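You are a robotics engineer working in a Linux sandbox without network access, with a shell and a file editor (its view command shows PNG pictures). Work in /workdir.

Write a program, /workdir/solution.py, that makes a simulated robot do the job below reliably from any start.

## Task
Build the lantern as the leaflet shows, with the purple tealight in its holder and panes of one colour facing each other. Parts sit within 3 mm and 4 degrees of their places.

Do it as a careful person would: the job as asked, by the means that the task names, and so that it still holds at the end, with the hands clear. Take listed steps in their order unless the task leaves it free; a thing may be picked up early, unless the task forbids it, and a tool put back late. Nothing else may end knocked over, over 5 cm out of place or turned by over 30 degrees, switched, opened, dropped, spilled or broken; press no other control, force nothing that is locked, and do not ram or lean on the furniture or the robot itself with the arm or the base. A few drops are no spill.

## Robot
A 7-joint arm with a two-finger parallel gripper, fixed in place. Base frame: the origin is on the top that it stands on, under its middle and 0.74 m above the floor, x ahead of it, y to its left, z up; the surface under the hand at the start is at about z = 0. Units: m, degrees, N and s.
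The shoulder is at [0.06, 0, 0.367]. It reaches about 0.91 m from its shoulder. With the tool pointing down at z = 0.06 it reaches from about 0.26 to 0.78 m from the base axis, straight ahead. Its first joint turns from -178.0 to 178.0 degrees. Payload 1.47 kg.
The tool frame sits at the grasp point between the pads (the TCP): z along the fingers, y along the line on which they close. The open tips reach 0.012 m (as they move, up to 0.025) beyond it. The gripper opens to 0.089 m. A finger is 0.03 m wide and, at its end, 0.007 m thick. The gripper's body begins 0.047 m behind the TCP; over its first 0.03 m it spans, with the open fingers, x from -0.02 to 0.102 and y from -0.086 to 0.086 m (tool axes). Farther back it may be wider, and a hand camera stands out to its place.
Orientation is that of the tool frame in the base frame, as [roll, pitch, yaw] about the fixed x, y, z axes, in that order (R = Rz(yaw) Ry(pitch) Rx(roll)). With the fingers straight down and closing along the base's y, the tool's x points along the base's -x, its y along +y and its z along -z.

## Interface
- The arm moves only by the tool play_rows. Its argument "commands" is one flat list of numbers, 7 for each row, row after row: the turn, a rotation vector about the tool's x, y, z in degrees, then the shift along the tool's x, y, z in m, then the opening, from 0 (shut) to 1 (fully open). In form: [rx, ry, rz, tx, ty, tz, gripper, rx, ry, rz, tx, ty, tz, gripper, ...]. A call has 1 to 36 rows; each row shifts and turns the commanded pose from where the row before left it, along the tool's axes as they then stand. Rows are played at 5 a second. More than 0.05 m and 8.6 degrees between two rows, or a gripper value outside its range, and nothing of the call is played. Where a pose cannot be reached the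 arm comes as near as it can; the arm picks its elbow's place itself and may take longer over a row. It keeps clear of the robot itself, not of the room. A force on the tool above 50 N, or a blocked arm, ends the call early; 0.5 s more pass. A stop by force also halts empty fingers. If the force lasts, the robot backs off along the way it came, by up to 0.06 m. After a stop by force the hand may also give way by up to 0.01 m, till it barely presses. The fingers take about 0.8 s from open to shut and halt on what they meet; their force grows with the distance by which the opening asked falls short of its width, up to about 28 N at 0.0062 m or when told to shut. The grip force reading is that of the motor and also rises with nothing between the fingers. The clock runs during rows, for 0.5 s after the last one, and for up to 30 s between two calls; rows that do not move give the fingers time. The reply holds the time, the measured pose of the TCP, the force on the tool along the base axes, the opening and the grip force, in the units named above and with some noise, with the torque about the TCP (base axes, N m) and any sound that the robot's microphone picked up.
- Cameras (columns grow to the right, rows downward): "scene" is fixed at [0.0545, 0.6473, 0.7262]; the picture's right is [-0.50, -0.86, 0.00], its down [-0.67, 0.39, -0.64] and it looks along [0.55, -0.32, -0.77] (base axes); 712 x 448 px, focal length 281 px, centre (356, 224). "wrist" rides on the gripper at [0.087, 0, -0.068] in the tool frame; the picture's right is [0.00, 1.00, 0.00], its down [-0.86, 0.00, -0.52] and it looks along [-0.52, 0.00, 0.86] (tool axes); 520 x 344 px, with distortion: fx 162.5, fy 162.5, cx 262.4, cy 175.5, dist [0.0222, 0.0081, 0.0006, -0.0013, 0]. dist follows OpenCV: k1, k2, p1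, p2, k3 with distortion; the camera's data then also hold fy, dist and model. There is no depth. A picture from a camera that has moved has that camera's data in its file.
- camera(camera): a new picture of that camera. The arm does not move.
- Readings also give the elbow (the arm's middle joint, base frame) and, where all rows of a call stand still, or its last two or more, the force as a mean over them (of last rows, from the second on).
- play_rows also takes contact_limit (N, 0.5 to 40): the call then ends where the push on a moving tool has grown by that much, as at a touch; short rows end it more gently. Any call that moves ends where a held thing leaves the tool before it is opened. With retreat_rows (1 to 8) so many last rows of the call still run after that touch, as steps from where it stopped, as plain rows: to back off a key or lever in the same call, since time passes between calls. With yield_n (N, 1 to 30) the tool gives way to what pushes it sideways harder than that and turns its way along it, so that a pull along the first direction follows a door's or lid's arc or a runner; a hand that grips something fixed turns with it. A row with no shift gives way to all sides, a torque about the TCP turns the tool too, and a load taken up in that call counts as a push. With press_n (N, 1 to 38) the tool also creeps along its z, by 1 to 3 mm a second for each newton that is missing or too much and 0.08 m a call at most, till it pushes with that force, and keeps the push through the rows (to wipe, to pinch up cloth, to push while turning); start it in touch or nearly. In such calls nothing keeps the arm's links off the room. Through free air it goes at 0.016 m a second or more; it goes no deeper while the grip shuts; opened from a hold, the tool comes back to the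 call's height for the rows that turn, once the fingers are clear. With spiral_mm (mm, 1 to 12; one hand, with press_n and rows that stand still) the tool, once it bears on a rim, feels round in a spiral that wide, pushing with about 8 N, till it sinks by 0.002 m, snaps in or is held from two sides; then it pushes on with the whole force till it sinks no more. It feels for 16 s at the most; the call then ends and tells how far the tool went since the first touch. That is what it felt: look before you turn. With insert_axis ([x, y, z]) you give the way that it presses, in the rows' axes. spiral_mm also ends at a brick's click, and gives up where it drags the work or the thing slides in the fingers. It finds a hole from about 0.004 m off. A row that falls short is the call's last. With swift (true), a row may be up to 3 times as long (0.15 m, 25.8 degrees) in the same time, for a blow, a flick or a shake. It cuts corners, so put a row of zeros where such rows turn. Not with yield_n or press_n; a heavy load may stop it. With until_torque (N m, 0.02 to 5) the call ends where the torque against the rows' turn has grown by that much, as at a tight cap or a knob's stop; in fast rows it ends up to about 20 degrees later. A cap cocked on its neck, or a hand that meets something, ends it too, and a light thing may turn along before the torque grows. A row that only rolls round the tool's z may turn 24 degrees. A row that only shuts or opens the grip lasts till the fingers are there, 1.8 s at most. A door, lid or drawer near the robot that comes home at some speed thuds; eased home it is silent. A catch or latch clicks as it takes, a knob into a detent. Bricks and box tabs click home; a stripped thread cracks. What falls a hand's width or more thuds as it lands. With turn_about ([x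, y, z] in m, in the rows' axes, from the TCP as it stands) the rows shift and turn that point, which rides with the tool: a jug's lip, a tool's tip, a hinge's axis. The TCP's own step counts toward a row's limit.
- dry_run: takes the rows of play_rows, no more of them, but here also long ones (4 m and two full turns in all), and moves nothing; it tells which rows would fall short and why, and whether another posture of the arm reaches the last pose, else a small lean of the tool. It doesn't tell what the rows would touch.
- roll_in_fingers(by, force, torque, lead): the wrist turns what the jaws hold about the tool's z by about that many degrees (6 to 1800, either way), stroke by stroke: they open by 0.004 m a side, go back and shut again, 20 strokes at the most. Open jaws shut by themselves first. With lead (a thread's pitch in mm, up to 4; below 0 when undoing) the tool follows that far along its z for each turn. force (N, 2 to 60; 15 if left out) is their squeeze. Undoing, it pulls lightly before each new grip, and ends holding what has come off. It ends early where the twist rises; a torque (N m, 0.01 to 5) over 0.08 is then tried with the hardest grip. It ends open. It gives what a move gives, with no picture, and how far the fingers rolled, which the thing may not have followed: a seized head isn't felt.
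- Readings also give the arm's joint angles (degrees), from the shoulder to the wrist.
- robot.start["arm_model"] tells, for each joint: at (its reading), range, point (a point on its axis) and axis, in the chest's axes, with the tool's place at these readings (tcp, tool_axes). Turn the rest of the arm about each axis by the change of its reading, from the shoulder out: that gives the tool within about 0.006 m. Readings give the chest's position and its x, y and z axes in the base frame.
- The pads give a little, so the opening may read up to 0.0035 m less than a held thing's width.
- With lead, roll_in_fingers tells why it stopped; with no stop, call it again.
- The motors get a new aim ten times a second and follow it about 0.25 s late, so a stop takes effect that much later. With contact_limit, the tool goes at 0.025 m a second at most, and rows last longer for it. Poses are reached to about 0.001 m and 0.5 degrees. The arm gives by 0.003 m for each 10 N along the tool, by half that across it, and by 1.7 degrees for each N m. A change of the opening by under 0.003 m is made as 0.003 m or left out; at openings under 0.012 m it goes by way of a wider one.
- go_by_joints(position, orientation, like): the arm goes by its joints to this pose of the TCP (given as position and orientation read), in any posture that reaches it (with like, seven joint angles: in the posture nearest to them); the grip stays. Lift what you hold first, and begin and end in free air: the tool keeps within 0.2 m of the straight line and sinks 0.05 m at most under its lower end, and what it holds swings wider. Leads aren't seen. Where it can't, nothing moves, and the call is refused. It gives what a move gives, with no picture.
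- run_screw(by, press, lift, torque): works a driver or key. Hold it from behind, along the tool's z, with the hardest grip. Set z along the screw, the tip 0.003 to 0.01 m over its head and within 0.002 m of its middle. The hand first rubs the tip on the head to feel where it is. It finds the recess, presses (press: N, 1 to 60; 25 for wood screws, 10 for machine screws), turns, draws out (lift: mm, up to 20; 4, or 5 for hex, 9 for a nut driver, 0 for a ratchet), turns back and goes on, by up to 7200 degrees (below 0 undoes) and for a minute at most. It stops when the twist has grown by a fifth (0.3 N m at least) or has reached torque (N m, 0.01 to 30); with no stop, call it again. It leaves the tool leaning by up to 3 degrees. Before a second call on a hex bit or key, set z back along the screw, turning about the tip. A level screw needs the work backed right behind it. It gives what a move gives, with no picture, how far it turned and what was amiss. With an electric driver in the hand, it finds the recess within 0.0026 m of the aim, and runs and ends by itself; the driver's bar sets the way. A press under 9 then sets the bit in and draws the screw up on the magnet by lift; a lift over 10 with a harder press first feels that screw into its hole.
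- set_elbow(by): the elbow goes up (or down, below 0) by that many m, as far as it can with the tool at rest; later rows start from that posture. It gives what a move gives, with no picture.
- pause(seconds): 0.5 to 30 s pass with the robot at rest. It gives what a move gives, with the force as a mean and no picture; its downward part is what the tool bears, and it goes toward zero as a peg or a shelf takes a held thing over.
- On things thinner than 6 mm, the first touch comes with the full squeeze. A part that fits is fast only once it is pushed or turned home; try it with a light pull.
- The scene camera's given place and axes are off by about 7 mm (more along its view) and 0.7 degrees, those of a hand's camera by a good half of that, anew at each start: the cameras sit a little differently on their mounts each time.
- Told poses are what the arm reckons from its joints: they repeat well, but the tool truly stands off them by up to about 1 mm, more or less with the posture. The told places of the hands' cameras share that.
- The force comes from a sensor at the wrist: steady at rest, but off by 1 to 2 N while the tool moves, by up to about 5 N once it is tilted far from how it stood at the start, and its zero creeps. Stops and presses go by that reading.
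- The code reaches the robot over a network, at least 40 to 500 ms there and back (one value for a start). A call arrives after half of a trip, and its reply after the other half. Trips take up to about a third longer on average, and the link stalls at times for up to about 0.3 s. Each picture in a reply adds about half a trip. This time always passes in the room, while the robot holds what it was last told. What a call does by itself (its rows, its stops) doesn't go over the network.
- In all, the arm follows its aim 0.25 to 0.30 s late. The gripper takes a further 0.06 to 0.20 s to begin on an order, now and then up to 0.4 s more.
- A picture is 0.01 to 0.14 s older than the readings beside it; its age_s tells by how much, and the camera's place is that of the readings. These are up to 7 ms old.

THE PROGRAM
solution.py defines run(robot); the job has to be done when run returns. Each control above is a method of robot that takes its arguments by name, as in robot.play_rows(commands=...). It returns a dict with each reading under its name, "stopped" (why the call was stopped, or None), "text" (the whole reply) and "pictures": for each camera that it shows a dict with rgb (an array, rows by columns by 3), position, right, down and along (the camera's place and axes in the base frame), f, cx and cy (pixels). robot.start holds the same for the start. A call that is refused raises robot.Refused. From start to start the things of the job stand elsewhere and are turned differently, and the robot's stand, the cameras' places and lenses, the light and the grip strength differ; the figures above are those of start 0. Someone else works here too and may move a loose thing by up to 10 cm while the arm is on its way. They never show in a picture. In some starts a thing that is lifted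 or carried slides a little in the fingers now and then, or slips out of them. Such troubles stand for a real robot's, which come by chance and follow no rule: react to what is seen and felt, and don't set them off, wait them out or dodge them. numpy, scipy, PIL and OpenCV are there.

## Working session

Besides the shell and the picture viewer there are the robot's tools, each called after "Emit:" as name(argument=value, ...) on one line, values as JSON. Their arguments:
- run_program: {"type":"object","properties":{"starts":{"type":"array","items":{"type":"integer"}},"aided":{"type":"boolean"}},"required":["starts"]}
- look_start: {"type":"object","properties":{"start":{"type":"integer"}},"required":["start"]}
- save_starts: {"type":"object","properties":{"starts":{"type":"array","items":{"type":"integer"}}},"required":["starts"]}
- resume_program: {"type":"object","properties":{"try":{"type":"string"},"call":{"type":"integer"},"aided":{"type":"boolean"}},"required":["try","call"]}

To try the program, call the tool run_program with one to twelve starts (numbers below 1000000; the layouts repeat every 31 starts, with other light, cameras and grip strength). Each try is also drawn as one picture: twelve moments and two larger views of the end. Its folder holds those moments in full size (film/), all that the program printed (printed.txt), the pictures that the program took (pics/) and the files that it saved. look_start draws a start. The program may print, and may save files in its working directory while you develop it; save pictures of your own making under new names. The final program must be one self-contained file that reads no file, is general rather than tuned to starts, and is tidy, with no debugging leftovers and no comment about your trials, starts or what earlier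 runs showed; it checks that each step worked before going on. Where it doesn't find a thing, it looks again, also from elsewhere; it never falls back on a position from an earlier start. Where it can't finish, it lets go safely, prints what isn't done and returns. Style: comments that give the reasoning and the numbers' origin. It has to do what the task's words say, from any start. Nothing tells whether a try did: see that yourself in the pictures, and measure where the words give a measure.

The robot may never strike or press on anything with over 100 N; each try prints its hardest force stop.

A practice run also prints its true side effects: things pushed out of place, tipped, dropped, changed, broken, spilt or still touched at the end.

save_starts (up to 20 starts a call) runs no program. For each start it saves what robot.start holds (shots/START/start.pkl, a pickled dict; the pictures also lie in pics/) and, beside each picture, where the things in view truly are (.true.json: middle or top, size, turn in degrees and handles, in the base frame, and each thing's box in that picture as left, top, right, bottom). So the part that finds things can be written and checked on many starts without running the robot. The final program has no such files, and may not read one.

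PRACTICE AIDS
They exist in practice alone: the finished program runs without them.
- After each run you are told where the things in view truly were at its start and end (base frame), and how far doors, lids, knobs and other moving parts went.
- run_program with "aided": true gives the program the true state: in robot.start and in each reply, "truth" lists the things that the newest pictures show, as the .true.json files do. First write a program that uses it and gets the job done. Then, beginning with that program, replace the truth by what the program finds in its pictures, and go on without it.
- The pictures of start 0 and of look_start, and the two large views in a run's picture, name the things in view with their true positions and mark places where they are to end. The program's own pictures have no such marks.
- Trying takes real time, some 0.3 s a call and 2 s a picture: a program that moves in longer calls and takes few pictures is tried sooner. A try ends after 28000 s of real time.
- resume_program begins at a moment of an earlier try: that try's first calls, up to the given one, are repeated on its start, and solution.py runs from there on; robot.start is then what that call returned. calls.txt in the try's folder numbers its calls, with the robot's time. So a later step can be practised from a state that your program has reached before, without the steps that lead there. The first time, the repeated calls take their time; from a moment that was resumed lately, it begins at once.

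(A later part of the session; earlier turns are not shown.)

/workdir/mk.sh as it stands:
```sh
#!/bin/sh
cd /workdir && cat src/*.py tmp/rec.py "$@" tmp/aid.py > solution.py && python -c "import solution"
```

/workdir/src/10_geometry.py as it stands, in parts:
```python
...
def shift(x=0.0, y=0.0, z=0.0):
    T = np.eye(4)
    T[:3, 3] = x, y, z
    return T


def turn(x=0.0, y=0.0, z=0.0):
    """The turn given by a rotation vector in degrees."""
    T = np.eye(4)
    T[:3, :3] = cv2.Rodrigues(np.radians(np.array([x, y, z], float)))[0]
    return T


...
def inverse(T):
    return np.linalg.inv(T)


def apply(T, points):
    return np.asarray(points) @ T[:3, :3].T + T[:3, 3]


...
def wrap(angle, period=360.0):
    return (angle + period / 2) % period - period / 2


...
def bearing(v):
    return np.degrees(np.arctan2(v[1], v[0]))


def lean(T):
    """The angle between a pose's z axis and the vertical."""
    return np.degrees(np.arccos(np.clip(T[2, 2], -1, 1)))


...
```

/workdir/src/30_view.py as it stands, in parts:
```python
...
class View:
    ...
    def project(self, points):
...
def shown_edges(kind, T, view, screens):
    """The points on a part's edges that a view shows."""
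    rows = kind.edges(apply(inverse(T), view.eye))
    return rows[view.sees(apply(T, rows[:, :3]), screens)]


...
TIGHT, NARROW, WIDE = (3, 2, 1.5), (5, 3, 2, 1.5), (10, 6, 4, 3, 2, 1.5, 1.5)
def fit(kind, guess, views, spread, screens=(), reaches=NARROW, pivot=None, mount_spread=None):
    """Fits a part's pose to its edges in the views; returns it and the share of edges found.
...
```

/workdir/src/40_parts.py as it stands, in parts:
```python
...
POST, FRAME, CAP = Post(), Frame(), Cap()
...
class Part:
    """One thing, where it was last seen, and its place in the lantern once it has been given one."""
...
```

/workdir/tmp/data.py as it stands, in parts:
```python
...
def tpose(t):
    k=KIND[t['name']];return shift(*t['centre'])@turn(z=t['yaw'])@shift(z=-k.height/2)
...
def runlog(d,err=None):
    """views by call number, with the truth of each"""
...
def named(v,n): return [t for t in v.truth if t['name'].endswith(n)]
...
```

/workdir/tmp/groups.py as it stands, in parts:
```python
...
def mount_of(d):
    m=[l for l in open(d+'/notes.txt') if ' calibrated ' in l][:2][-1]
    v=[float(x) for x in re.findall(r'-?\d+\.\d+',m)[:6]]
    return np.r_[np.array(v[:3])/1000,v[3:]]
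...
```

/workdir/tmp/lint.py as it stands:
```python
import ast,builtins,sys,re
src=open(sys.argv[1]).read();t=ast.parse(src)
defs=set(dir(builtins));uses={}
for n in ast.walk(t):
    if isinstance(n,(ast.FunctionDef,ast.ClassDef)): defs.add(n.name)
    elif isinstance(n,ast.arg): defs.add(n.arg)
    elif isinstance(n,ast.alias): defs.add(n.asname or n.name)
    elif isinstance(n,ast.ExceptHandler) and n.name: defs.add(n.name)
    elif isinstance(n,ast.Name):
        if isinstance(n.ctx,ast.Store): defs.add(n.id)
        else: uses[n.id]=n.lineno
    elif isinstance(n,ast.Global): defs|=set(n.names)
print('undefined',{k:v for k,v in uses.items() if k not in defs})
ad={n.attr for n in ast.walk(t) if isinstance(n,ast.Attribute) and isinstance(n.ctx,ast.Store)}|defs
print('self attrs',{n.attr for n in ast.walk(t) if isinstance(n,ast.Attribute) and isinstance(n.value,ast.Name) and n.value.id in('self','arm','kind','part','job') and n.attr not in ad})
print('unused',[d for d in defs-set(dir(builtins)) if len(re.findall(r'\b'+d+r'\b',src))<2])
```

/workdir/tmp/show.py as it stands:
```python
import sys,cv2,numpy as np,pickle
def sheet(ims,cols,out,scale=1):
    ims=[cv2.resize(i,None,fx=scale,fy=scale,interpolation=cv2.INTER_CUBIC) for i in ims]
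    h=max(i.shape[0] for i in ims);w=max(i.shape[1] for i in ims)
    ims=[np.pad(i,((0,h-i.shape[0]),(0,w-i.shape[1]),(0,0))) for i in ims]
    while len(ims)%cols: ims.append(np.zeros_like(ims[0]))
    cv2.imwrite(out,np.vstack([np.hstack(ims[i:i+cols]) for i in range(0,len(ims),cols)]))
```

```bash
cd /workdir; cat src/65_lookout.py src/70_plan.py
```

```text
class Lookout(Cell):
    """Keeps what is known of the parts true to what the hand's camera shows."""

    def __init__(self, robot):
        super().__init__(robot)
        self.places = leaflet_places()
        self.unsure = []        # the open places that a part may have got into
        self.doubted = []       # finds that a closer look has not borne out
        self.spots = []         # free spots on the table
        self.stuck = 0          # setbacks since a part last went in

    @property
    def base(self):
        return self.built[0]

    def built_in(self, kind):
        return [part for part in self.built if part.kind is kind]

    def open_places(self, kind=None):
        filled = [part.place for part in self.built]
        return [place for place in self.places if place not in filled and kind in (None, place.kind)]

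    def survey(self, stagger):
        """Finds everything on the table, and sees what is built in."""
        self.clutter = TALL
        views = self.look_over_table(stagger)
        volume = Volume(views, self.table, ("slate", "paper", "pine", "table"), PEDESTAL)
        self.locate_base(volume)
        leaflet = volume.find(LEAFLET, 1)
        if not leaflet:
            raise Trouble("the leaflet was not found")
        self.fixed, self.spots = leaflet + volume.find(BOARD, 2), volume.free_spots()
        note("found fixed", *[f"{p.rating:.2f}/{err(p)}" for p in self.fixed])
        materials = list({place.kind.material for place in self.places})
        volume = Volume(views, self.table, materials, [*PEDESTAL, *opaque(leaflet)])
        self.find_loose(volume, leaflet)
        self.clutter, before = LOW, list(self.built)
        if len(self.built) == 1 and self.calibrate(self.look_round(self.base, (-135, -45, 45, 135))) < 0.5:
            raise Trouble("the base is not where it was seen")
        if len(self.built) > 1 or self.unsure:
            self.check_lantern(2 * stagger)
        if self.built != before:
            self.find_loose(volume, leaflet)
        # A part that stays hidden may come into view as others go, so it holds up only its own step.
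        for place in self.open_places()[:None if self.stuck < 2 else 1]:
            if sum(part.kind is place.kind for part in self.loose) < len(self.open_places(place.kind)):
                raise Trouble(f"one {place.kind.name} was not found")

    def find_loose(self, volume, leaflet):
        self.loose = []
        for kind in HOLDER, TEALIGHT, CAP, FRAME, ORANGE, GREEN, POST:      # the least mistakable first
            known = leaflet + self.built + self.loose
            for part in volume.find(kind, len(self.open_places(kind)), known, self.doubted):
                part.pose = next(iter(self.racked_poses(part)), part.pose)
                note("found", kind.name, part.rating, err(part))
                self.loose.append(part)
        # A rack stays when its part is taken, and runs on from one post to the next.
        racks = self.racks + [b for part in self.loose for b in part.footing]
        posts = [b for part in self.loose if part.kind is POST for b in part.footing]
        racks += [shift(*(B - A)[:3, 3] / 2) @ A
                  for A, B in itertools.combinations(posts, 2) if distance(A, B) < 0.06]
        self.racks = [b for b in racks if any(clearance(b, board.boxes) < 0 for board in self.fixed[1:])]

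    def racked_poses(self, part):
        """What stands on a board or on the base is in a slot: square to it, and at a known height."""
        poses = []
        for pose, under in itertools.product(part.poses, self.fixed[1:] + [self.base]):
            x, y = part.middle[:2]
            if part.kind.racked and lean(pose) < 8 and outside([(x, y, 0.006)], under.boxes) < 0.005:
                spin = wrap(bearing((inverse(under.pose) @ pose)[:3, 0]), 90)
                poses.append(shift(x, y, part.kind.racked) @ turn(z=bearing(pose[:3, 0]) - spin))
        return poses

    def usual_poses(self, part):
        """How such a part mostly rests near its pose, and how far it may be off from that."""
        kind, pose = part.kind, part.pose
        if kind.alike is ALL_ROUND and lean(pose) < 12:         # flat on the table or a board
            return [(shift(*part.middle[:2], z), (0.003, 0.003, 0.0002, 0.2, 0.2, 1))
                    for z in (0, BOARD.height) if abs(pose[2, 3] - z) < 0.005]
        if kind is POST and 20 < lean(pose) < 160:              # on one of its faces
            return [(pose @ turn(z=wrap(bearing(pose[2]), 90)), (0.003, 0.003, 0.005, 3, 3, 0.3))]
        return [(racked, (0.003, 0.003, 0.0001, 1.5, 1.5, 0.2)) for racked in self.racked_poses(part)]

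    def locate_base(self, volume):
        found = volume.find(BASE, 1)
        note("found base", *[f"{p.rating:.2f}/{err(p)}" for p in found])
        if len(self.built) > 1:
            # With a lantern on it little of its colour shows, so its old place is tried as well.
            spins = [bearing((inverse(self.base.pose) @ part.pose)[:3, 0]) for part in found]
            guesses = [part.pose @ turn(z=wrap(spin, 90) - spin) for part, spin in zip(found, spins)]
            self.refit_built(self.base, volume.views, guesses)
        elif found:
            self.built = found
            self.calibrate(volume.views)
        else:
            raise Trouble("the base was not found")

    def calibrate(self, views):
        """Fits the base and the error of the camera's told place together.

        The base lies flat on the table, so views from all round leave no doubt about either.
        The error's spread is that of the camera's mount, from the robot's description.
        """
        self.base.pose, share = fit(BASE, self.base.pose, views, BASE.spread, self.screens(self.base),
                                    WIDE, mount_spread=(0.003, 0.003, 0.007, 0.4, 0.4, 0.4))
        note("calibrated", self.mount_error[:3] * 1000, self.mount_error[3:], share, err(self.base))
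        return share

    def refit_built(self, part, views, guesses=(), least=0.0):
        """Moves the lantern to where one of its flat parts is seen, if enough of that shows.

        In its right place half of its edges are found or more; by chance, up to a third.
        A move by less than `least` is put down to the measurement.
        """
        screens = self.screens(part)
        views = [view for view in views if (view.eye - part.middle)[2] > 0.07]
        if sum(len(shown_edges(part.kind, part.pose, view, screens)) for view in views) < 25:
            return
        pose, share = max((fit(part.kind, guess, views, BASE.spread, screens, reaches)
                           for guess in (part.pose, *guesses) for reaches in (NARROW, WIDE)), key=by_share)
        note("  lantern moved", (pose - part.pose)[:3, 3] * 1000, rotvec(pose @ inverse(part.pose))[2], share, err(Part(part.kind, pose)))
        if share < 0.35:
            raise Trouble("the lantern is not where it was")
        step = pose @ inverse(part.pose)
        if share > 0.55 and np.abs(corners(step @ part.boxes) - corners(part.boxes)).max() > least:
            for built in self.built:
                built.pose = step @ built.pose

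    def sits(self, part, views, screens):
        """Fits a part within the play of its place, and tells whether it is seen there."""
        kind = part.kind
        part.pose = seat = self.base.pose @ part.place.pose
        if isinstance(kind, Pane):
            note("  sits", kind.name, pane_step(part, views, screens), err(part))
            return pane_step(part, views, screens) > 0.2       # an empty place reads under 0.1
        # A post can lean by 3 degrees in its socket, which is too far for one fit to follow.
        tilts = [2.2 * unit(angle) for angle in range(0, 360, 45) if kind is POST]
        fits = []
        for tilt in [np.zeros(3), *tilts]:
            pivot = seat @ shift(z=0.008) @ turn(*tilt)
            pose, share = fit(kind, pivot @ shift(z=-0.008), views, kind.play, screens, TIGHT, pivot)
            fits.append((pose, share - 0.06 * tilt.any()))
        part.pose, share = max(fits, key=by_share)
        note("  sits", kind.name, share, apply(inverse(seat) @ part.pose, (0, 0, kind.height)) * 1000, err(part))
        if kind is POST:
            pose, clear = face_grooves(part.pose, views, screens)
            note("    grooves", clear, np.allclose(pose, part.pose))
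            if clear > 0.12 and not np.allclose(pose, part.pose):
                return False
        return share > 0.42

    def check_lantern(self, stagger=0):
        """Measures where the lantern stands and how its posts lean, and sees what has gone in."""
        room = Part(LANTERN if self.built_in(TEALIGHT) else BASE, self.base.pose)
        views = self.look_round(room, (stagger - 120, stagger, stagger + 120))
        self.refit_built(self.base, views)
        for place in list(self.unsure):
            part = Part(place.kind, self.base.pose @ place.pose, place)
            itself = [other for other in self.loose
                      if other.kind is part.kind and np.linalg.norm(other.middle - part.middle) < 0.02]
            if self.sits(part, views, self.screens(*itself)):
                self.loose = [other for other in self.loose if other not in itself]
                self.built.append(part)
                self.unsure.remove(place)
                self.stuck = 0
        for post in self.built_in(POST):
            # Once panes are in, they hold the posts and hide their grooves and many of their edges.
            if not self.sits(post, views, self.screens(post)) and not self.built_in(ORANGE):
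                self.built.remove(post)
                self.loose.append(post)
                self.unsure.append(post.place)

    def inspect(self, part):
        """Measures a loose part's pose from close by."""
        kind = part.kind
        views = self.look_round(part, (-120, 0, 120) if kind.alike is ALL_ROUND else (-60, 0, 60))
        self.measure(part, views)
        if kind is not POST:
            return
        for side in (None, 180, 120, -120):
            if side is not None:
                views += filter(None, [self.look_at(part, side)])
            part.pose, clear = face_grooves(part.pose, views, self.screens(part))
            note("  grooves", clear, err(part))
            if clear > 0.07:
                return
        raise Trouble("a post's grooves could not be made out")

    def measure(self, part, views):
        """Fits a part from several guesses, since an edge may be taken for its neighbour."""
        kind, screens = part.kind, self.screens(part)
        spread = (0.005, 0.005, 0.005, 5, 5, 5)
        guesses = [shift(z=z) @ part.pose for z in (0, -0.006, 0.006)]
        if kind.alike is ALL_ROUND:     # these often rest on a board's edge, tilted by up to 25 degrees
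            guesses += [part.pose @ kind.tilted(*18 * unit(a)[:2]) for a in range(0, 360, 60)]
            spread = (0.005, 0.005, 0.005, 20, 20, 1)
        elif kind.flip is not None:
            guesses += [part.pose @ shift(z=z) for z in (-0.012, 0.012)]
        if kind is POST:                # its outline changes little as it turns about its length
            guesses += [part.pose @ turn(z=angle) for angle in (22, 45, 67)]
        pose, share = max((fit(kind, guess, views, spread, screens, reaches)
                           for guess in guesses for reaches in (NARROW, WIDE)), key=by_share)
        note("measured", kind.name, share, err(Part(kind, pose)), len(views))
        usual = [fit(kind, guess, views, play, screens, reaches) for reaches in (NARROW, WIDE)
                 for guess, play in self.usual_poses(part) + self.usual_poses(Part(kind, pose))]
        if usual: note("  usual", max(usual, key=by_share)[1], err(Part(kind, max(usual, key=by_share)[0])))
        # A fit that is free in every way finds up to a tenth more edges by chance.
        pose, share = max([(pose, share - 0.12), *usual], key=by_share)
        if share < 0.37:
            self.doubted.append(part)
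            raise Trouble(f"the {kind.name} is not where it was seen")
        part.pose = pose
        part.level()

    def measure_held_frame(self, view):
        """The frame turns and shifts by some degrees and mm as a finger shuts on its round hole."""
        tool, reaches = view.tool, (20, 12, *WIDE)
        fits = [fit(FRAME, tool @ turn(z=angle) @ inverse(self.grip.pose), [view],
                    (0.004, 0.004, 0.002, 2, 2, 3), reaches=reaches) for angle in (0, -3, 3)]
        pose, share = max(fits, key=by_share)
        note("  held frame", (pose - tool @ inverse(self.grip.pose))[:3, 3] * 1000, rotvec(pose @ self.grip.pose @ inverse(tool)), share, err(Part(FRAME, pose)))
        if share > 0.45:
            self.grip = self.grip._replace(pose=inverse(pose) @ tool)

    def expect(self, part):
        """Makes sure, with the hand over it, that nobody has moved a part since it was measured."""
        kind, view, screens = part.kind, self.picture(), self.screens(part)
        if len(shown_edges(kind, part.pose, view, screens)) > 25:
            pose, share = fit(kind, part.pose, [view], (0.002, 0.002, 0.002, 2, 2, 2), screens)
            note("  expect", (Part(kind, pose).middle - part.middle) * 1000, share)
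            if share < 0.3 or np.linalg.norm(Part(kind, pose).middle - part.middle) > 0.005:
                raise Trouble(f"the {kind.name} has been moved")


# --------------------------------------------------------------------------
# Choosing how to take a part and put it down
# --------------------------------------------------------------------------

# The part's pose now, the grip on it, its pose when put down, and the height it is let go at.
Plan = namedtuple("Plan", "pose grip target drop")


def over(target, grip, entry):
    """The tool's pose with the part 25 mm over the mouth of its seat."""
    return shift(z=entry + 0.025) @ target @ grip.pose


class Planner(Lookout):

    def __init__(self, robot):
        super().__init__(robot)
        self.missed = []        # the tool's poses at grips that have failed

    def ways_to_take(self, part, obstacles):
        options = []
        for pose, grip in itertools.product(part.poses, part.kind.grips):
            T = pose @ grip.pose
            if T[2, 2] < -0.4:
                misses = sum(distance(T, other) < 0.02 and abs(T[:3, 1] @ other[:3, 1]) > 0.9
                             for other in self.missed)
                # With the jaws level, both fingers reach equally far down the part's sides.
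                cost = grip.cost + 6 * abs(T[2, 1]) + 4 * misses + self.strain(T, grip, obstacles)
                options.append((cost, pose, grip))
        return sorted((option for option in options if option[0] < np.inf), key=by_cost)

    def plans(self, part, targets, drops, obstacles):
        """Plans that bring a part to one of the target poses, the easiest first."""
        kind, options, strains = part.kind, [], {}
        for cost, pose, grip in self.ways_to_take(part, obstacles):
            if len(options) > 20 and cost > min(options, key=by_cost)[0] + 2:
                break
            for target, angle, drop in itertools.product(targets, kind.alike, drops):
                target = target @ turn(z=angle)
                T = shift(z=drop + 0.002) @ target @ grip.pose
                key = (*(T * 1e4).round().flat, grip.width)
                if key not in strains:
                    strains[key] = self.strain(T, grip, obstacles)
                if strains[key] < np.inf:
                    options.append((cost + strains[key] + 100 * drop, Plan(pose, grip, target, drop)))
        note("  plans", len(options), *[option[0] for option in sorted(options, key=by_cost)[:1]])
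        return [plan for _, plan in sorted(options, key=by_cost)]

    def has_way(self, part, plan, entry, gone=()):
        """Whether the hand can get to the part, and from there with it to the target."""
        kind, grip, T = part.kind, plan.grip, plan.pose @ plan.grip.pose
        loaded = np.array([*hand_boxes(grip.width), *carried(kind, grip)])
        return (self.find_way(self.arm.aim, hover(T), hand_boxes(grip.opening), self.obstacles(*gone))
                and self.find_way(hover(T, kind.lift), over(plan.target, grip, entry), loaded,
                                  self.obstacles(part, *gone)))

    def seats(self, kind):
        return [self.base.pose @ place.pose for place in self.open_places(kind)]

    def plan_to_seat(self, part, gone=()):
        """A plan that brings a part to one of its open seats, once the parts `gone` are away."""
        plans = self.plans(part, self.seats(part.kind), part.kind.drops, self.obstacles(part, *gone))
        # Neighbours in the list are much alike, so the later tries skip ever more of them.
        tries = [plans[n * n] for n in range(12) if n * n < len(plans)]
        return next((plan for plan in tries if self.has_way(part, plan, part.kind.entry, gone)), None)

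    def plan_set_down(self, part):
        """A plan that sets a part on the bare table, so that it can go from there to its seat."""
        kind, obstacles = part.kind, self.obstacles(part)
        spots = self.spots[outside(self.spots, [b for other in self.loose for b in other.boxes]) > 0.09]
        reach = np.linalg.norm((spots - self.kinematics.shoulder)[:, :2], axis=1)
        order = np.argsort(4 * abs(reach - 0.45) + np.linalg.norm(spots - part.middle, axis=1))
        for spot, tilt in itertools.product(spots[order[:9:3]], kind.stands):
            targets = [shift(*spot) @ kind.resting(tilt, yaw) for yaw in range(0, 360, 45)]
            tried = []
            for plan in self.plans(part, targets, (0.0,), obstacles):
                if len(tried) < 8 and not any(np.allclose(plan.target, T) for T in tried):
                    tried.append(plan.target)
                    if self.has_way(part, plan, 0) and self.plans(
                            Part(kind, plan.target), self.seats(kind), kind.drops, obstacles):
                        return plan
        return None

    def in_the_way(self, part):
        """One of the fewest loose parts that have to go before a part can be taken."""
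        apart = {other: np.linalg.norm(other.middle - part.middle) for other in self.loose}
        near = [other for other in sorted(apart, key=apart.get)[1:5] if apart[other] < 0.16]
        for size in (1, 2, 3):
            for group in itertools.combinations(near, size):
                if self.plan_to_seat(part, group):
                    return group[0]
        raise Trouble(f"there is no way to bring the {part.kind.name} to its place")
```

```bash
cd /workdir; cat src/80_job.py; cat tmp/q6.py tmp/rec.py tmp/aid.py tmp/ed.py
```

```text
# --------------------------------------------------------------------------
# The job
# --------------------------------------------------------------------------

SETBACKS, SETBACKS_IN_A_ROW = 24, 9     # after so many, the job is given up
BUMP = 10       # N; five times what the force reading is off by on the move
# Where to feel for a seat, in mm along and across the jaws' faces. The jaws centre a part
# between them, so it is less sure along them. At BESIDE every part lands on its seat's rim.
BESIDE = (6, 6)
FEELING = [(0, 0), BESIDE, (0, 0), (1.5, 0), (-1.5, 0), (0, 1.5), (0, -1.5), (3, 0), (-3, 0), (1.5, 1.5),
           (-1.5, -1.5), (1.5, -1.5), (-1.5, 1.5), (4.5, 0), (-4.5, 0), (0, 3), (0, -3), (6, 0), (-6, 0)]


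class Job(Planner):

    def __init__(self, robot):
        super().__init__(robot)
        self.taken_from = None

    def holding(self):
        """The pads give by up to 3.5 mm; shut on nothing, the jaws read under 1 mm."""
        return self.arm.gap > max(0.0012, self.grip.width - 0.005)

    def feel(self, T, step, force):
        """Goes to T in short rows, unless something is touched first; returns whether it was."""
        stopped = self.arm.line(T, step, contact_limit=force)
        if self.held and not self.holding():
            raise Trouble(f"the {self.held.kind.name} has slipped out of the fingers")
        return bool(stopped)

    def reach(self, T, gap, name):
        """Brings the fingers, that far open, to T."""
        self.arm.grip(gap)
        if not self.travel(T, contact_limit=BUMP):
            raise Trouble(f"there is no clear way to the {name}")

    def pick(self, part, plan):
        arm, kind, grip = self.arm, part.kind, plan.grip
        T = plan.pose @ grip.pose
        note("pick", kind.name, "tool lean", 180 - lean(T), "in part", 180 - lean(grip.pose), "at target", 180 - lean(plan.target @ grip.pose), "drop", plan.drop)
        self.reach(hover(T), grip.opening, kind.name)
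        self.expect(part)
        self.missed.append(T)
        self.grip = grip
        if self.feel(T, 0.003, 6):
            raise Trouble(f"the fingers met something beside the {kind.name}")
        arm.settle(T)
        off = inverse(T) @ arm.pose
        if clearance(T @ hand_boxes(grip.width)[FINGERS], self.obstacles(part)) < MM and lean(plan.pose) > 80:
            # For a flat pane, feel what it lies on; the tips come forward as they close.
            self.feel(shift(z=-0.006) @ T, 0.0005, 3)
            self.move(shift(z=fingertip(grip.width) - fingertip(grip.opening) + 0.0002) @ arm.aim)
        unloaded = arm.load
        arm.grip(0)
        note("  gripped", arm.gap * 1000, off[:3, 3] * 1000, rotvec(off), (arm.load - unloaded) * (1, 1, 1, 10, 10, 10))
        if not self.holding() or arm.gap > grip.width + 0.003:
            raise Trouble(f"the jaws did not close on the {kind.name} as they should")
        if self.racked_poses(part):
            self.draw_out(part, unloaded)
        self.missed.pop()
        self.loose.remove(part)
        self.held, self.taken_from = part, plan.pose
        # The jaws have centred the part; along their faces it lies as the tool's pose tells.
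        self.grip = grip._replace(pose=grip.pose @ shift(off[0, 3], 0, off[2, 3]) @ turn(y=rotvec(off)[1]))
        self.check(arm.line(hover(arm.aim, kind.lift - (arm.aim - T)[2, 3]), step=0.004))

    def draw_out(self, part, unloaded):
        """Starts a part out of its slot. Held askew it would bind there, and lift its board."""
        arm = self.arm
        for _ in range(8):
            twist = (arm.load - unloaded)[5]
            if abs(twist) < 0.06:       # N m; three times the reading's noise
                break
            self.move(shift(*part.middle) @ turn(z=0.5 * np.sign(twist)) @ shift(*-part.middle) @ arm.aim)
        gripped = arm.aim
        for height in (0.006, 0.016):
            self.check(arm.line(hover(gripped, height), step=0.002))
            note("  drawn", _, (arm.load - unloaded) * (1, 1, 1, 10, 10, 10))
            if (arm.load - unloaded)[2] < -2.2:     # a pane weighs 0.8 N, and a board 3.5 N or more
                arm.line(gripped, step=0.002, contact_limit=BUMP)
                raise Trouble(f"the {part.kind.name} binds in its slot")

    def carry(self, T):
        if not self.holding():
            raise Trouble(f"the {self.held.kind.name} has slipped out of the fingers")
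        if not self.travel(T, contact_limit=BUMP):
            raise Trouble(f"there is no clear way for the {self.held.kind.name}")

    def lower(self, mouth, seat, press):
        """Lowers the held part by way of `mouth` until it touches; returns its height over `seat`.

        It is aimed `press` deeper than the seat, so that it stops by touch.
        """
        arm, kind, grip = self.arm, self.held.kind, self.grip.pose
        above, entered, near, end = (shift(z=z) @ T @ grip for z, T in (
            (0.008, mouth), (-0.005, mouth), (0.008, seat), (-press, seat)))
        touched = self.feel(shift(z=(arm.aim - above)[2, 3]) @ above, 0.003, 5) or self.feel(above, 0.003, 5)
        if not touched:
            arm.settle(above, point=inverse(grip)[:3, 3])
        for T, step, force in ((entered, 0.001, kind.push), (near, 0.003, 9), (end, 0.001, kind.push)):
            if not touched and T[2, 3] < arm.aim[2, 3]:
                touched = self.feel(T, step, force)
        if press and not touched:
            raise Trouble(f"the {kind.name} found nothing to rest on")
        return (arm.pose @ inverse(grip) - seat)[2, 3]

    def insert(self, mouth, seat, slack, press=0.008):
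        """Brings the held part into its seat, feeling for the way in.

        A part that has slid down in the fingers stops as early as one that has missed its seat.
        So after a miss it is touched on the rim, which tells how far it has slid.
        """
        arm, entry = self.arm, (mouth - seat)[2, 3]
        jaws = bearing((mouth @ self.grip.pose)[:3, 1])
        for along, across in FEELING:
            aside = shift(*MM * (along * unit(jaws + 90) + across * unit(jaws)))
            height = self.lower(aside @ mouth, aside @ seat, press)
            note("  try", along, across, "height", height * 1000, arm.reading["force"])
            if (along, across) == BESIDE:
                slid = np.clip(height - entry, 0, 0.025)        # no grip is deeper
                self.grip = self.grip._replace(pose=shift(z=slid) @ self.grip.pose)
                height -= slid
            elif height < slack:
                return
            rise = max(0.004, entry + 0.008 + 0.02 * (along == across == 0) - height)
            self.move(shift(z=rise) @ arm.aim)
        raise Trouble(f"the {self.held.kind.name} does not go in")

    def let_go(self, pose=None):
        """Opens the jaws and draws them off the part, which is then taken to lie at `pose`."""
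        if pose is not None:
            self.held.pose = pose
            self.loose.append(self.held)
        grip, self.held, self.grip = self.grip, None, None
        self.arm.grip(grip.opening)
        self.move(hover(self.arm.aim))

    def way_in(self, kind, seat):
        """A part's poses at its seat's mouth and in its seat, on the parts as they now stand."""
        mouth = seat.copy()
        if kind in (TEALIGHT, CAP):
            mouth[:2, 3] = self.built_in(FRAME if kind is CAP else HOLDER)[0].pose[:2, 3]
            seat = mouth
        elif kind is FRAME or isinstance(kind, Pane):
            posts = [inverse(seat) @ part.pose for part in self.built_in(POST)]
            posts = [T for T in posts if kind is FRAME or abs(T[1, 3]) < 0.02]
            # The posts are close to upright by now, so half of what is measured is error.
            feet, tops = (np.array([apply(T, (0, 0, z)) for T in posts]) @ (1, 1j, 0)
                          for z in (0, POST.height / 2))
            note("  tops", (tops - feet).real * 1000, (tops - feet).imag * 1000)
            middle = tops.mean()
            spin = np.angle(np.vdot(feet, tops - middle), deg=True)
            mouth = seat @ shift(middle.real, middle.imag) @ turn(z=spin)
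        return shift(z=kind.entry) @ mouth, seat

    def place(self, plan):
        part, kind, target = self.held, self.held.kind, inverse(self.base.pose) @ plan.target
        self.unsure = [place for place in self.open_places(kind) if distance(place.pose, target) < MM]
        self.carry(over(plan.target, self.grip, kind.entry))
        view = self.picture()
        if kind is FRAME:
            self.measure_held_frame(view)
        # The frame hides the base from a hand that holds the cap.
        self.refit_built(self.built_in(FRAME)[0] if kind is CAP else self.base, [view], least=0.0025)
        mouth, seat = self.way_in(kind, self.base.pose @ target)
        self.insert(mouth, shift(z=plan.drop) @ seat, kind.slack, press=0 if plan.drop else 0.008)
        self.let_go(seat)
        if kind is CAP:
            # The posts' play lets the frame stand 3 mm aside; it follows the cap to the middle.
            for axis in 0, 1:
                self.pinch(part, self.base.pose @ target, CAP.grips, axis)

    def set_down(self, target):
        kind = self.held.kind
        self.carry(hover(target @ self.grip.pose, kind.lift + 0.01))
        # A slot is 14 mm deep or more; anywhere else, the first touch will do.
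        slack = 0.009 if self.racked_poses(Part(kind, target)) else np.inf
        self.insert(shift(z=0.014) @ target, target, slack)
        self.let_go(target)

    def pinch(self, part, pose, choices, axis):
        """Shuts the jaws lightly along an axis of the pose that a part should have, to push it there."""
        obstacles = self.obstacles(part)
        cost, grip = min(((grip.cost + self.strain(pose @ grip.pose, grip, obstacles), grip)
                          for grip in choices if abs(grip.pose[axis, 1]) > 0.95), key=by_cost)
        note("pinch", part.kind.name, axis, cost)
        if cost < np.inf:
            T = pose @ grip.pose
            self.reach(hover(T, 0.03), grip.opening, part.kind.name)
            self.grip = grip
            if not self.feel(T, 0.002, 5):
                self.arm.settle(T)
                self.arm.grip(grip.width + 0.0005)
            self.let_go()

    def straighten_posts(self):
        """A pane can leave a post leaning by up to 3 degrees; a light pinch at the top rights it."""
        choices = grips(turned(QUARTERS, shift(z=POST.height - 0.006)), 0.016, SLIGHT)     # over the panes
        for _ in range(2):
            pinched = False
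            for post in self.built_in(POST):
                upright = self.base.pose @ post.place.pose
                off = apply(inverse(upright) @ post.pose, (0, 0, POST.height))[:2]
                # The tops are measured to about 1 mm, and the grooves' mouths take up 2 mm.
                for axis in np.flatnonzero(np.abs(off) > (0.0012 if self.stuck else 0.0022)):
                    self.pinch(post, upright, choices, axis)
                    pinched = True
            if not pinched:
                return
            self.check_lantern()
            if self.open_places(POST):
                raise Trouble("a post has left its socket")

    def set_aside(self, part):
        """Moves a part to where it is easier to take; returns False if there is no way to."""
        plan = self.plan_set_down(part)
        if plan:
            self.pick(part, plan)
            self.set_down(plan.target)
        return bool(plan)

    def build_in(self, kind):
        """Brings one part of a kind to its place, and sees that it sits there."""
        # The nearest first, since it may lie on the lantern; another if that keeps failing.
        parts = sorted((part for part in self.loose if part.kind is kind),
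                       key=lambda part: np.linalg.norm(part.middle - self.base.middle))
        if not parts:
            raise Trouble(f"one {kind.name} was not found")
        part = parts[self.stuck // 3 % len(parts)]
        if kind is FRAME or isinstance(kind, Pane):
            self.straighten_posts()
        for _ in range(5):
            self.inspect(part)
            plan = self.plan_to_seat(part)
            if plan:
                break
            if not self.set_aside(part):
                other = self.in_the_way(part)
                self.inspect(other)
                if not self.set_aside(other):
                    raise Trouble(f"a {other.kind.name} is in the way of the {kind.name}")
        else:
            raise Trouble(f"the {kind.name} can't be taken the right way")
        self.pick(part, plan)
        self.place(plan)
        self.check_lantern()
        if self.unsure:
            raise Trouble(f"the {self.unsure[0].kind.name} is not seen in its place")

    def free_hand(self):
        """Puts back what is still held, or else lowers it onto what is below, and opens the jaws."""
        if self.held and self.holding():
            try:
                self.set_down(self.taken_from)
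            except Trouble as trouble:
                print(f"Could not put it back: {trouble}.")
                if self.held and self.holding():
                    self.feel(shift(z=-self.arm.aim[2, 3]) @ self.arm.aim, 0.002, 4)
        if self.grip:
            self.let_go()

    def build(self):
        """After any setback the hand is freed and the table looked over anew, from other places."""
        for setback in range(SETBACKS):
            try:
                self.free_hand() if setback else self.arm.stand_up()
                self.survey(stagger=(0, 12, -12)[setback % 3])
                while self.open_places():
                    self.build_in(self.open_places()[0].kind)
                return
            except (Trouble, self.robot.Refused) as trouble:
                print(f"Setback: {trouble}.")
                note("SETBACK", trouble)
                self.stuck += 1
                if self.stuck == SETBACKS_IN_A_ROW:
                    return

    def withdraw(self):
        try:
            self.free_hand()
            self.travel(self.eased(self.arm.aim, 0.32))
        except (Trouble, self.robot.Refused) as trouble:
            print(f"Could not withdraw: {trouble}.")


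def run(robot):
    job = Job(robot)
    job.build()
    job.withdraw()
    left = [place.kind.name for place in job.open_places()]
    print(f"Not done; still to go in: {', '.join(left)}." if left else "The lantern is built.")
from groups import *
for d in sorted(glob.glob('/workdir/runs/019_*')):
    V,e,L=runlog(d,mount_of(d))
    for k,v in V.items():
        r=L[k-1][2]
        if not isinstance(r,dict) or not .03<r['finger_gap']<.04 or r['gripper_force']<10: continue
        t=named(v,'frame');b=named(v,'base')
        if not t or not b or np.linalg.norm(t[0]['centre']-v.tool[:3,3])>.09: continue
        G=tpose(b[0])@shift(z=.165);tool=v.tool;grip=inverse(G)@tool
        fits=[fit(FRAME,tool@turn(z=a)@inverse(grip),[v],(.004,.004,.002,2,2,3),reaches=(20,12,*WIDE)) for a in (0,-3,3)]
        P,s=max(fits,key=by_share)
        print(d[-7:],k,[round(f[1],2) for f in fits],'err',(Part(FRAME,P).middle-t[0]['centre'])*1000,'yaw %.1f'%wrap(bearing(P[:3,0])-t[0]['yaw'],90),'lean %.1f/%d'%(lean(P),t[0]['tilt']))


class Recorder:
    def __init__(s, robot):
        s._r = robot; s.start = robot.start; s.Refused = robot.Refused; s.log = [("start", {}, robot.start)]
    def __getattr__(s, name):
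        def call(**kw):
            try: r = getattr(s._r, name)(**kw)
            except s.Refused as e:
                s.log.append((name, kw, str(e))); raise
            s.log.append((name, kw, r)); return r
        return call
    def save(s):
        import pickle
        pickle.dump(s.log, open("log.pkl", "wb"))

NOTES=[]
def note(*a):
    f=lambda v: ('%.2f'%v if isinstance(v,float) else '['+' '.join('%.1f'%x for x in np.ravel(v))+']' if isinstance(v,(np.ndarray,list)) else str(v))
    NOTES.append('%d '%(len(REC.log)-1)+' '.join(f(v) for v in a))
KINDS={'lantern base':BASE,'candle holder':HOLDER,'purple tealight':TEALIGHT,'corner post':POST,'top frame':FRAME,'chimney cap':CAP,'orange pane':ORANGE,'green pane':GREEN,'post board':BOARD,'pane board':BOARD,'lantern leaflet':LEAFLET}
def err(part):
    if not hasattr(REC,'log'): return ''
    """estimate less the truth, from the newest pictures that show the part"""
    best=None;n=0
    for name,kw,r in REC.log[::-1]:
        if name!='camera': continue
        n+=1
        for t in r.get('truth',[]):
            if KINDS.get(t['name']) is part.kind and t.get('size'):
                d=(part.middle-t['centre'])*1000
                if best is None or np.linalg.norm(d)<np.linalg.norm(best[0])-1: best=d,t
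        if n>=8 or (best and np.linalg.norm(best[0])<20): break
    if not best: return '<L%.0f>'%lean(part.pose)
    d,t=best
    return '<%.0f %.0f %.0f L%.0f/%d%s>'%(*(d.round()+0),lean(part.pose),t['tilt'],' y%.1f'%wrap(bearing(part.pose[:3,0])-t['yaw'],360 if part.kind is POST else 90) if part.kind.alike is not ALL_ROUND and lean(part.pose)<20 else '')
_run=run
def run(robot):
    global REC
    import traceback,time
    REC=Recorder(robot)
    try: _run(REC)
    except Exception as e:
        note(traceback.format_exc()[-900:]);print(NOTES[-1])
    finally:
        note('cpu',time.process_time());REC.save();open('notes.txt','w').write('\n'.join(NOTES)+'\n')
def sub(f,a,b,n=1):
    f='/workdir/src/'+f if not f.startswith('/') else f
    s=open(f).read();assert s.count(a)>=1,(f,a);open(f,'w').write(s.replace(a,b) if n==0 else s.replace(a,b,n))
def block(f,a,b,new):
    f='/workdir/src/'+f
    s=open(f).read();i=s.index(a);j=s.index(b,i+1) if b else len(s);open(f,'w').write(s[:i]+new+s[j:])
```

```bash
cd /workdir; ./mk.sh; python tmp/lint.py solution.py; cat tmp/groups.py; cd tmp; time python q6.py
```

```text
undefined {}
self attrs set()
unused ['__getattr__']
from data import *
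import re
def mount_of(d):
    m=[l for l in open(d+'/notes.txt') if ' calibrated ' in l][:2][-1]
    v=[float(x) for x in re.findall(r'-?\d+\.\d+',m)[:6]]
    return np.r_[np.array(v[:3])/1000,v[3:]]
def lantern_groups(d):
    """view sets after which the lantern was measured, with the true state"""
    V,e,L=runlog(d,mount_of(d));out=[];keys=sorted(V)
    calls=sorted({int(l.split()[0]) for l in open(d+'/notes.txt') if 'lantern moved' in l})
    for c in calls:
        ks=[k for k in keys if c-13<=k<=c]
        bt=[t for k in ks for t in V[k].truth if t['name']=='lantern base']
        if not bt: continue
        B=tpose(bt[-1]);mid=apply(B,(0,0,.06))
        ks=[k for k in ks if V[k].hand is not None and np.linalg.norm(V[k].project(mid)-(262,175))<150 and np.linalg.norm(V[k].eye-mid)<.36 and L[k-1][2]['finger_gap']>.08]
        if len(ks)<2 or ks[-1]!=c: continue
        truth={}
        for k in ks:
            for t in V[k].truth:
                if t['name'] in KIND: truth[(t['name'],tuple(np.round(t['centre'],2)))]=t
        out.append((c,[V[k] for k in ks],B,list(truth.values())))
    return out
if __name__=='__main__':
    G=[]
    for d in sorted(glob.glob('/workdir/runs/'+sys.argv[1]+'_*')):
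        G+=[(d[-7:],*g) for g in lantern_groups(d)]
    for g in G:
        for v in g[2]: v.rgb=v.rgb.astype(np.uint8); v.__class__=object.__class__ if 0 else v.__class__
    pickle.dump([(n,c,[v.__dict__ for v in vs],B,t) for n,c,vs,B,t in G],open('/workdir/tmp/groups_%s.pkl'%sys.argv[1],'wb'));print(len(G))
def load_groups(r):
    out=[]
    for n,c,ds,B,t in pickle.load(open('/workdir/tmp/groups_%s.pkl'%r,'rb')):
        vs=[]
        for d in ds:
            v=View.__new__(View);v.__dict__.update(d);v.rgb=v.rgb.astype(np.float32);vs.append(v)
        out.append((n,c,vs,B,t))
    return out
_start0 556 [0.5, 0.59, 0.77] err [ 0.34 -0.26  0.14] yaw 0.3 lean 1.3/0
_start0 735 [0.7, 0.7, 0.7] err [-0.38 -0.67  0.35] yaw -0.1 lean 0.3/0
_start1 822 [0.63, 0.63, 0.64] err [ 0.89 -1.18 -0.28] yaw -0.7 lean 0.7/1
start12 1242 [0.42, 0.32, 0.37] err [ 4.24  0.39 -6.34] yaw 0.1 lean 2.8/3
start15 569 [0.44, 0.28, 0.46] err [ 3.14  1.49 -1.28] yaw -0.0 lean 1.2/0
start15 808 [0.46, 0.29, 0.44] err [ 3.01  1.2  -0.09] yaw 0.0 lean 0.4/0
_start2 552 [0.76, 0.76, 0.76] err [-1.21 -0.36 -0.71] yaw 0.1 lean 1.4/1
_start3 563 [0.52, 0.51, 0.46] err [ 3.84 -0.24  0.32] yaw -1.2 lean 2.4/0
_start5 614 [0.58, 0.68, 0.59] err [ 0.78 -0.5  -0.36] yaw -0.7 lean 0.9/0
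_start6 547 [0.58, 0.62, 0.62] err [-0.93 -0.32  1.09] yaw 0.7 lean 0.2/0
real	0m2.441s
user	0m1.843s
sys	0m0.789s
```

```bash
cd /workdir/tmp; cat data.py | head -60; cat > q7.py <<'E'
from groups import *
tiles=[]
for d in sorted(glob.glob('/workdir/runs/019_*')):
    V,e,L=runlog(d,mount_of(d))
    for k,v in V.items():
        r=L[k-1][2]
        if not isinstance(r,dict) or not .03<r['finger_gap']<.04 or r['gripper_force']<10: continue
        t=named(v,'frame');b=named(v,'base')
        if not t or not b or np.linalg.norm(t[0]['centre']-v.tool[:3,3])>.09: continue
        if (d[-2:],k) not in (('12',1242),('15',569),('t3',563),('t2',552)): continue
        P=shift(*t[0]['centre'])@turn(z=t[0]['yaw'])@shift(z=-FRAME.middle)
        im=cv2.resize(v.rgb.astype(np.uint8),None,fx=1.6,fy=1.6,interpolation=cv2.INTER_CUBIC)
        rows=shown_edges(FRAME,P,v,[])
        for p in v.project(apply(P,rows[:,:3])): cv2.circle(im,tuple(((p+.5)*1.6-.5).round().astype(int).tolist()),1,(0,255,255),-1)
        tiles.append(im)
cv2.imwrite('a.png',np.vstack([np.hstack(tiles[:2]),np.hstack(tiles[2:])])[...,::-1])
E
python q7.py
```

```text
import sys;sys.path.insert(0,'/workdir/tmp')
import pickle,glob,os
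def load_src(*names):
    g={}
    fs=sorted(glob.glob('/workdir/src/*.py'))
    for f in fs: exec(compile(open(f).read(),f,'exec'),g)
    return g
globals().update(load_src())
from show import sheet
np.set_printoptions(precision=2,suppress=True,linewidth=170)
def tool_of(r):
    T=shift(*r['position']);T[:3,:3]=Rotation.from_euler('xyz',r['orientation'],degrees=True).as_matrix();return T
def dataset(d):
    L=pickle.load(open(d+'/log.pkl','rb'));tags=dict((i,t) for t,i in L[-1][1]);truth=L[-1][2]
    err=np.zeros(6);V={}
    for i,(n,kw,r) in enumerate(L[:-1]):
        if 'position' in r: last=r
        if i in tags: V.setdefault(tags[i],[]).append(View(r['pictures']['wrist'],tool_of(last),last['finger_gap'],err))
    return V,truth,err,L
DS=sorted(glob.glob('/workdir/runs/008_*')+glob.glob('/workdir/runs/009_*'),key=lambda s:int(s.split('start')[1]))
def bgr(v): return v.rgb[:,:,::-1].astype(np.uint8).copy()
KIND={'lantern base':BASE,'candle holder':HOLDER,'purple tealight':TEALIGHT,'corner post':POST,'top frame':FRAME,'chimney cap':CAP,'orange pane':ORANGE,'green pane':GREEN}
def tpose(t):
    k=KIND[t['name']];return shift(*t['centre'])@turn(z=t['yaw'])@shift(z=-k.height/2)
def tboxes(truth,skip=None): return [tpose(t)@b for t in truth if t['name'] in KIND and t is not skip and 'pane' not in t['name'] for b in KIND[t['name']].boxes]
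def calib(V,truth):
    t=[t for t in truth if t['name']=='lantern base'][0]
    return fit(BASE,tpose(t),V['base'],[.01,.01,.0002,.05,.05,5],tboxes(truth,t),(10,6,4,3,2,1.5,1.5),None,[.003,.003,.007]+[.4]*3)
def crop(v,k,T,half=40,z=4,draw=True,others=()):
    c=v.project(apply(T,[0,0,k.height/2]));M=np.array([[z,0,z*(half-c[0])],[0,z,z*(half-c[1])]],float)
    im=cv2.warpAffine(bgr(v),M,(int(2*half*z),)*2,flags=cv2.INTER_CUBIC)
    if draw:
        rows=k.edges(apply(inverse(T),v.eye));rows=rows[v.sees(apply(T,rows[:,:3]),others)]
        for p in v.project(apply(T,rows[:,:3])): cv2.circle(im,tuple(np.round((M@[*p,1])*16).astype(int)),16,(255,255,0),-1,cv2.LINE_AA,4)
    return im
def runlog(d,err=None):
    """views by call number, with the truth of each"""
    L=pickle.load(open(d+'/log.pkl','rb'));err=np.zeros(6) if err is None else err;V={}
    for i,(n,kw,r) in enumerate(L):
        if isinstance(r,str): continue
        if 'position' in r: last=r
        if n=='camera' and 'wrist' in r['pictures']:
            V[i]=View(r['pictures']['wrist'],tool_of(last),last['finger_gap'],err);V[i].truth=r.get('truth',[]);V[i].joints=np.array(last['joint angles'])
    return V,err,L
def named(v,n): return [t for t in v.truth if t['name'].endswith(n)]
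def surveys():
    out=[]
    for d in sorted(glob.glob('/workdir/runs/00[89]_*')+glob.glob('/workdir/runs/01[12]_*')):
        L=pickle.load(open(d+'/log.pkl','rb'));err=np.zeros(6);vs=[];truth={}
        for n,kw,r in L:
            if not isinstance(r,dict): continue
            if 'position' in r: last=r
            if n=='camera':
                vs.append(View(r['pictures']['wrist'],tool_of(last),last['finger_gap'],err))
            for t in r.get('truth',[]):
                if 'size' in t: truth[(t['name'],tuple(t['centre']))]=t
            if len(vs)==3: break
        out.append((os.path.basename(d),vs,list(truth.values())))
    return out
def survey_of(d,first=0,n=8):
```

View /workdir/tmp/a.png

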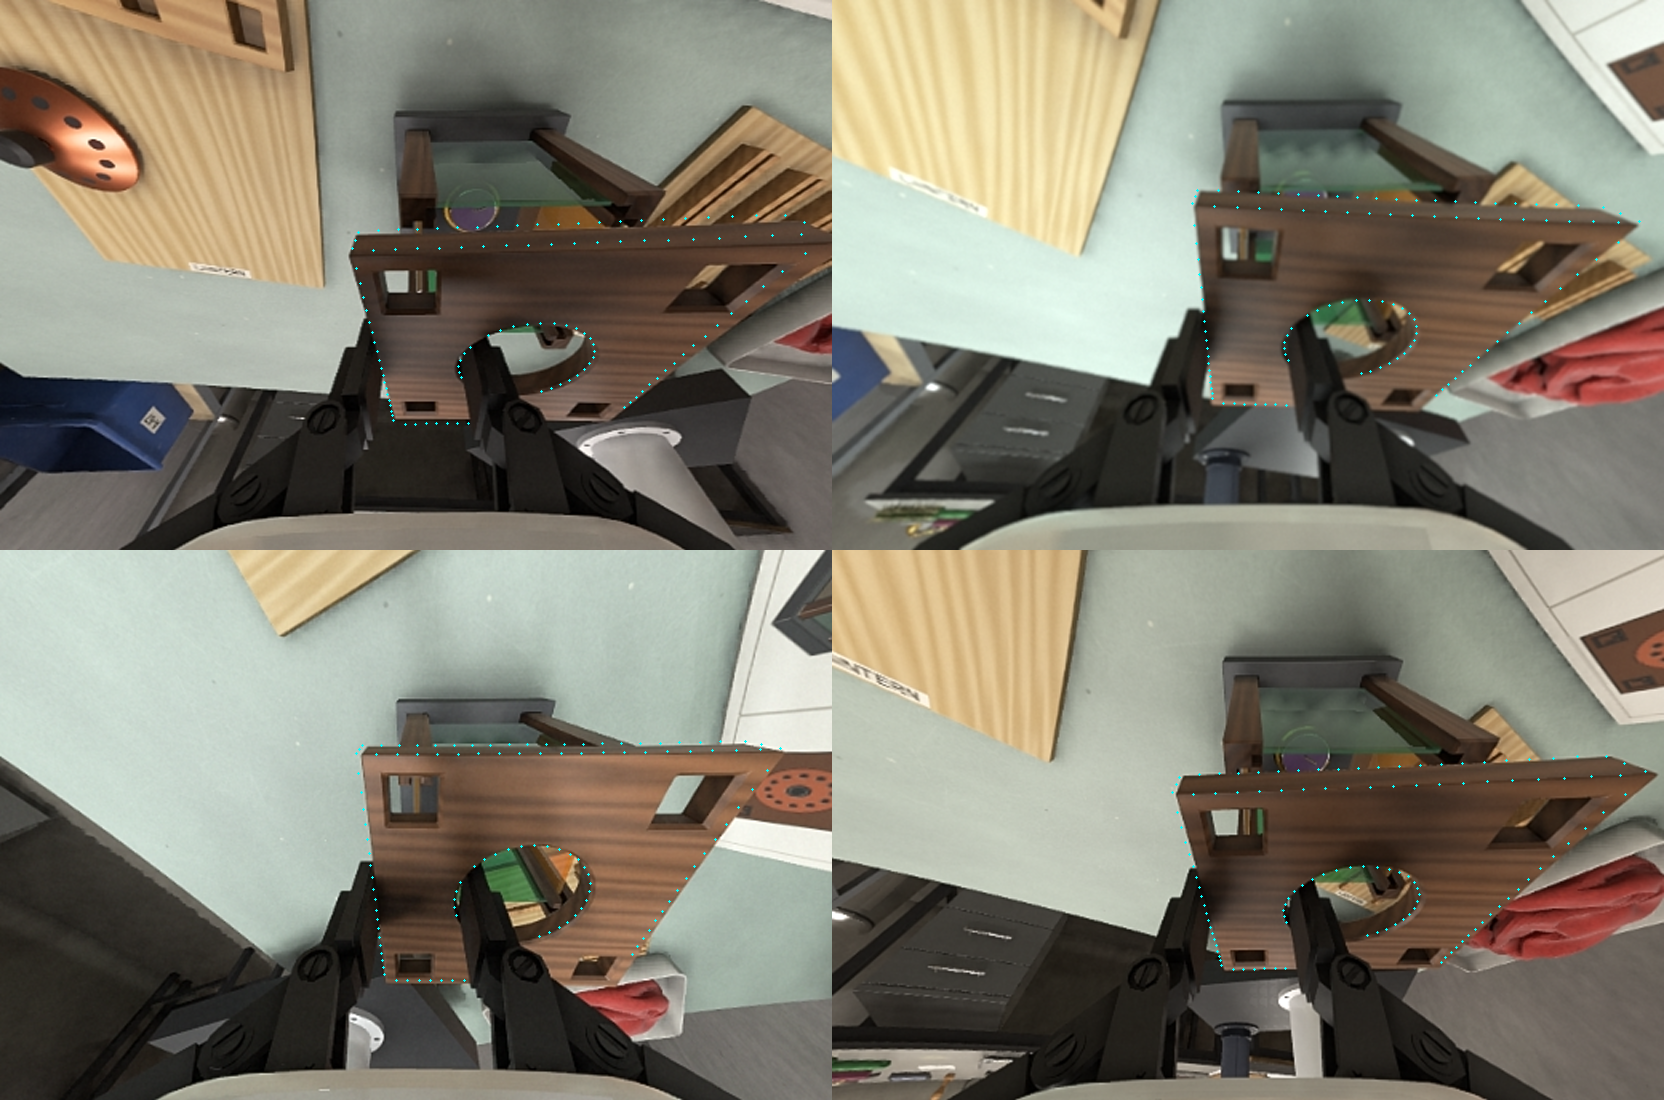

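```bash
cd /workdir/tmp; cat > q6.py <<'E'
from groups import *
import time
for d in sorted(glob.glob('/workdir/runs/01[89]_*')):
    try: V,e,L=runlog(d,mount_of(d))
    except Exception as ex: continue
    for k,v in V.items():
        r=L[k-1][2]
        if not isinstance(r,dict) or not .03<r['finger_gap']<.04 or r['gripper_force']<10: continue
        t=named(v,'frame');b=named(v,'base')
        if not t or not b or np.linalg.norm(t[0]['centre']-v.tool[:3,3])>.09: continue
        G=tpose(b[0])@shift(z=.165);tool=v.tool;grip=inverse(G)@tool
        t0=time.time()
        # pivot: at the grip, x along the jaws' faces
        pivot=shift(*tool[:3,3])@turn(z=bearing(tool[:3,1])-90)
        on=inverse(pivot)@G
        fits=[]
        for x,a,p in itertools.product((0,-.005,.005),(0,-3,3),(0,)):
            pv=pivot@shift(x)@turn(z=a)
            for reaches in ((20,12,*WIDE),WIDE):
                fits.append(fit(FRAME,pv@on,[v],(.004,.001,.002,1,2,3),reaches=reaches,pivot=pv))
        P,s=max(fits,key=by_share)
        print(d[-11:],k,'%.2f'%s,sorted([round(f[1],2) for f in fits])[-6:],'err',(Part(FRAME,P).middle-t[0]['centre'])*1000,'nominal',(Part(FRAME,G).middle-t[0]['centre'])*1000,'yaw %.1f'%wrap(bearing(P[:3,0])-t[0]['yaw'],90),'lean %.1f/%d'%(lean(P),t[0]['tilt']),'%.1fs'%(time.time()-t0))
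E
python q6.py
```

```text
/019_start0 556 0.74 [0.57, 0.58, 0.59, 0.71, 0.73, 0.74] err [ 0.39 -0.23  0.33] nominal [4.  3.  1.5] yaw 0.2 lean 1.1/0 0.4s
/019_start0 735 0.70 [0.67, 0.67, 0.67, 0.67, 0.67, 0.7] err [-0.23 -0.86  0.3 ] nominal [ 1.  -2.   0.5] yaw -0.1 lean 0.5/0 0.4s
/019_start1 822 0.65 [0.59, 0.59, 0.59, 0.59, 0.6, 0.65] err [ 0.68 -1.09 -0.29] nominal [-1.   3.   3.5] yaw -0.7 lean 0.8/1 0.4s
019_start12 1242 0.54 [0.36, 0.37, 0.37, 0.38, 0.38, 0.54] err [-1.54  2.84 -2.9 ] nominal [ 4.  -3.  -5.5] yaw -0.2 lean 1.6/3 0.4s
019_start15 569 0.61 [0.48, 0.48, 0.59, 0.6, 0.6, 0.61] err [-0.47 -0.09 -0.81] nominal [5.  3.  0.5] yaw -0.4 lean 0.7/0 0.4s
019_start15 808 0.56 [0.48, 0.48, 0.54, 0.54, 0.55, 0.56] err [-1.01 -0.37 -0.86] nominal [ 4.   3.  -0.5] yaw 0.0 lean 1.0/0 0.4s
/019_start2 552 0.77 [0.76, 0.76, 0.76, 0.76, 0.77, 0.77] err [-1.11 -0.37 -0.48] nominal [0.  0.  0.5] yaw -0.1 lean 1.1/1 0.4s
/019_start3 563 0.63 [0.53, 0.53, 0.55, 0.62, 0.62, 0.63] err [-0.39 -0.81 -0.31] nominal [ 5.  -1.  -2.5] yaw 0.3 lean 1.0/0 0.4s
/019_start5 614 0.70 [0.68, 0.68, 0.68, 0.68, 0.69, 0.7] err [ 0.79 -0.4  -0.32] nominal [ 1.  -1.   0.5] yaw -0.6 lean 0.8/0 0.4s
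/019_start6 547 0.65 [0.59, 0.6, 0.61, 0.63, 0.64, 0.65] err [-0.77 -0.08  1.16] nominal [1.  2.  2.5] yaw 0.4 lean 0.2/0 0.4s
```

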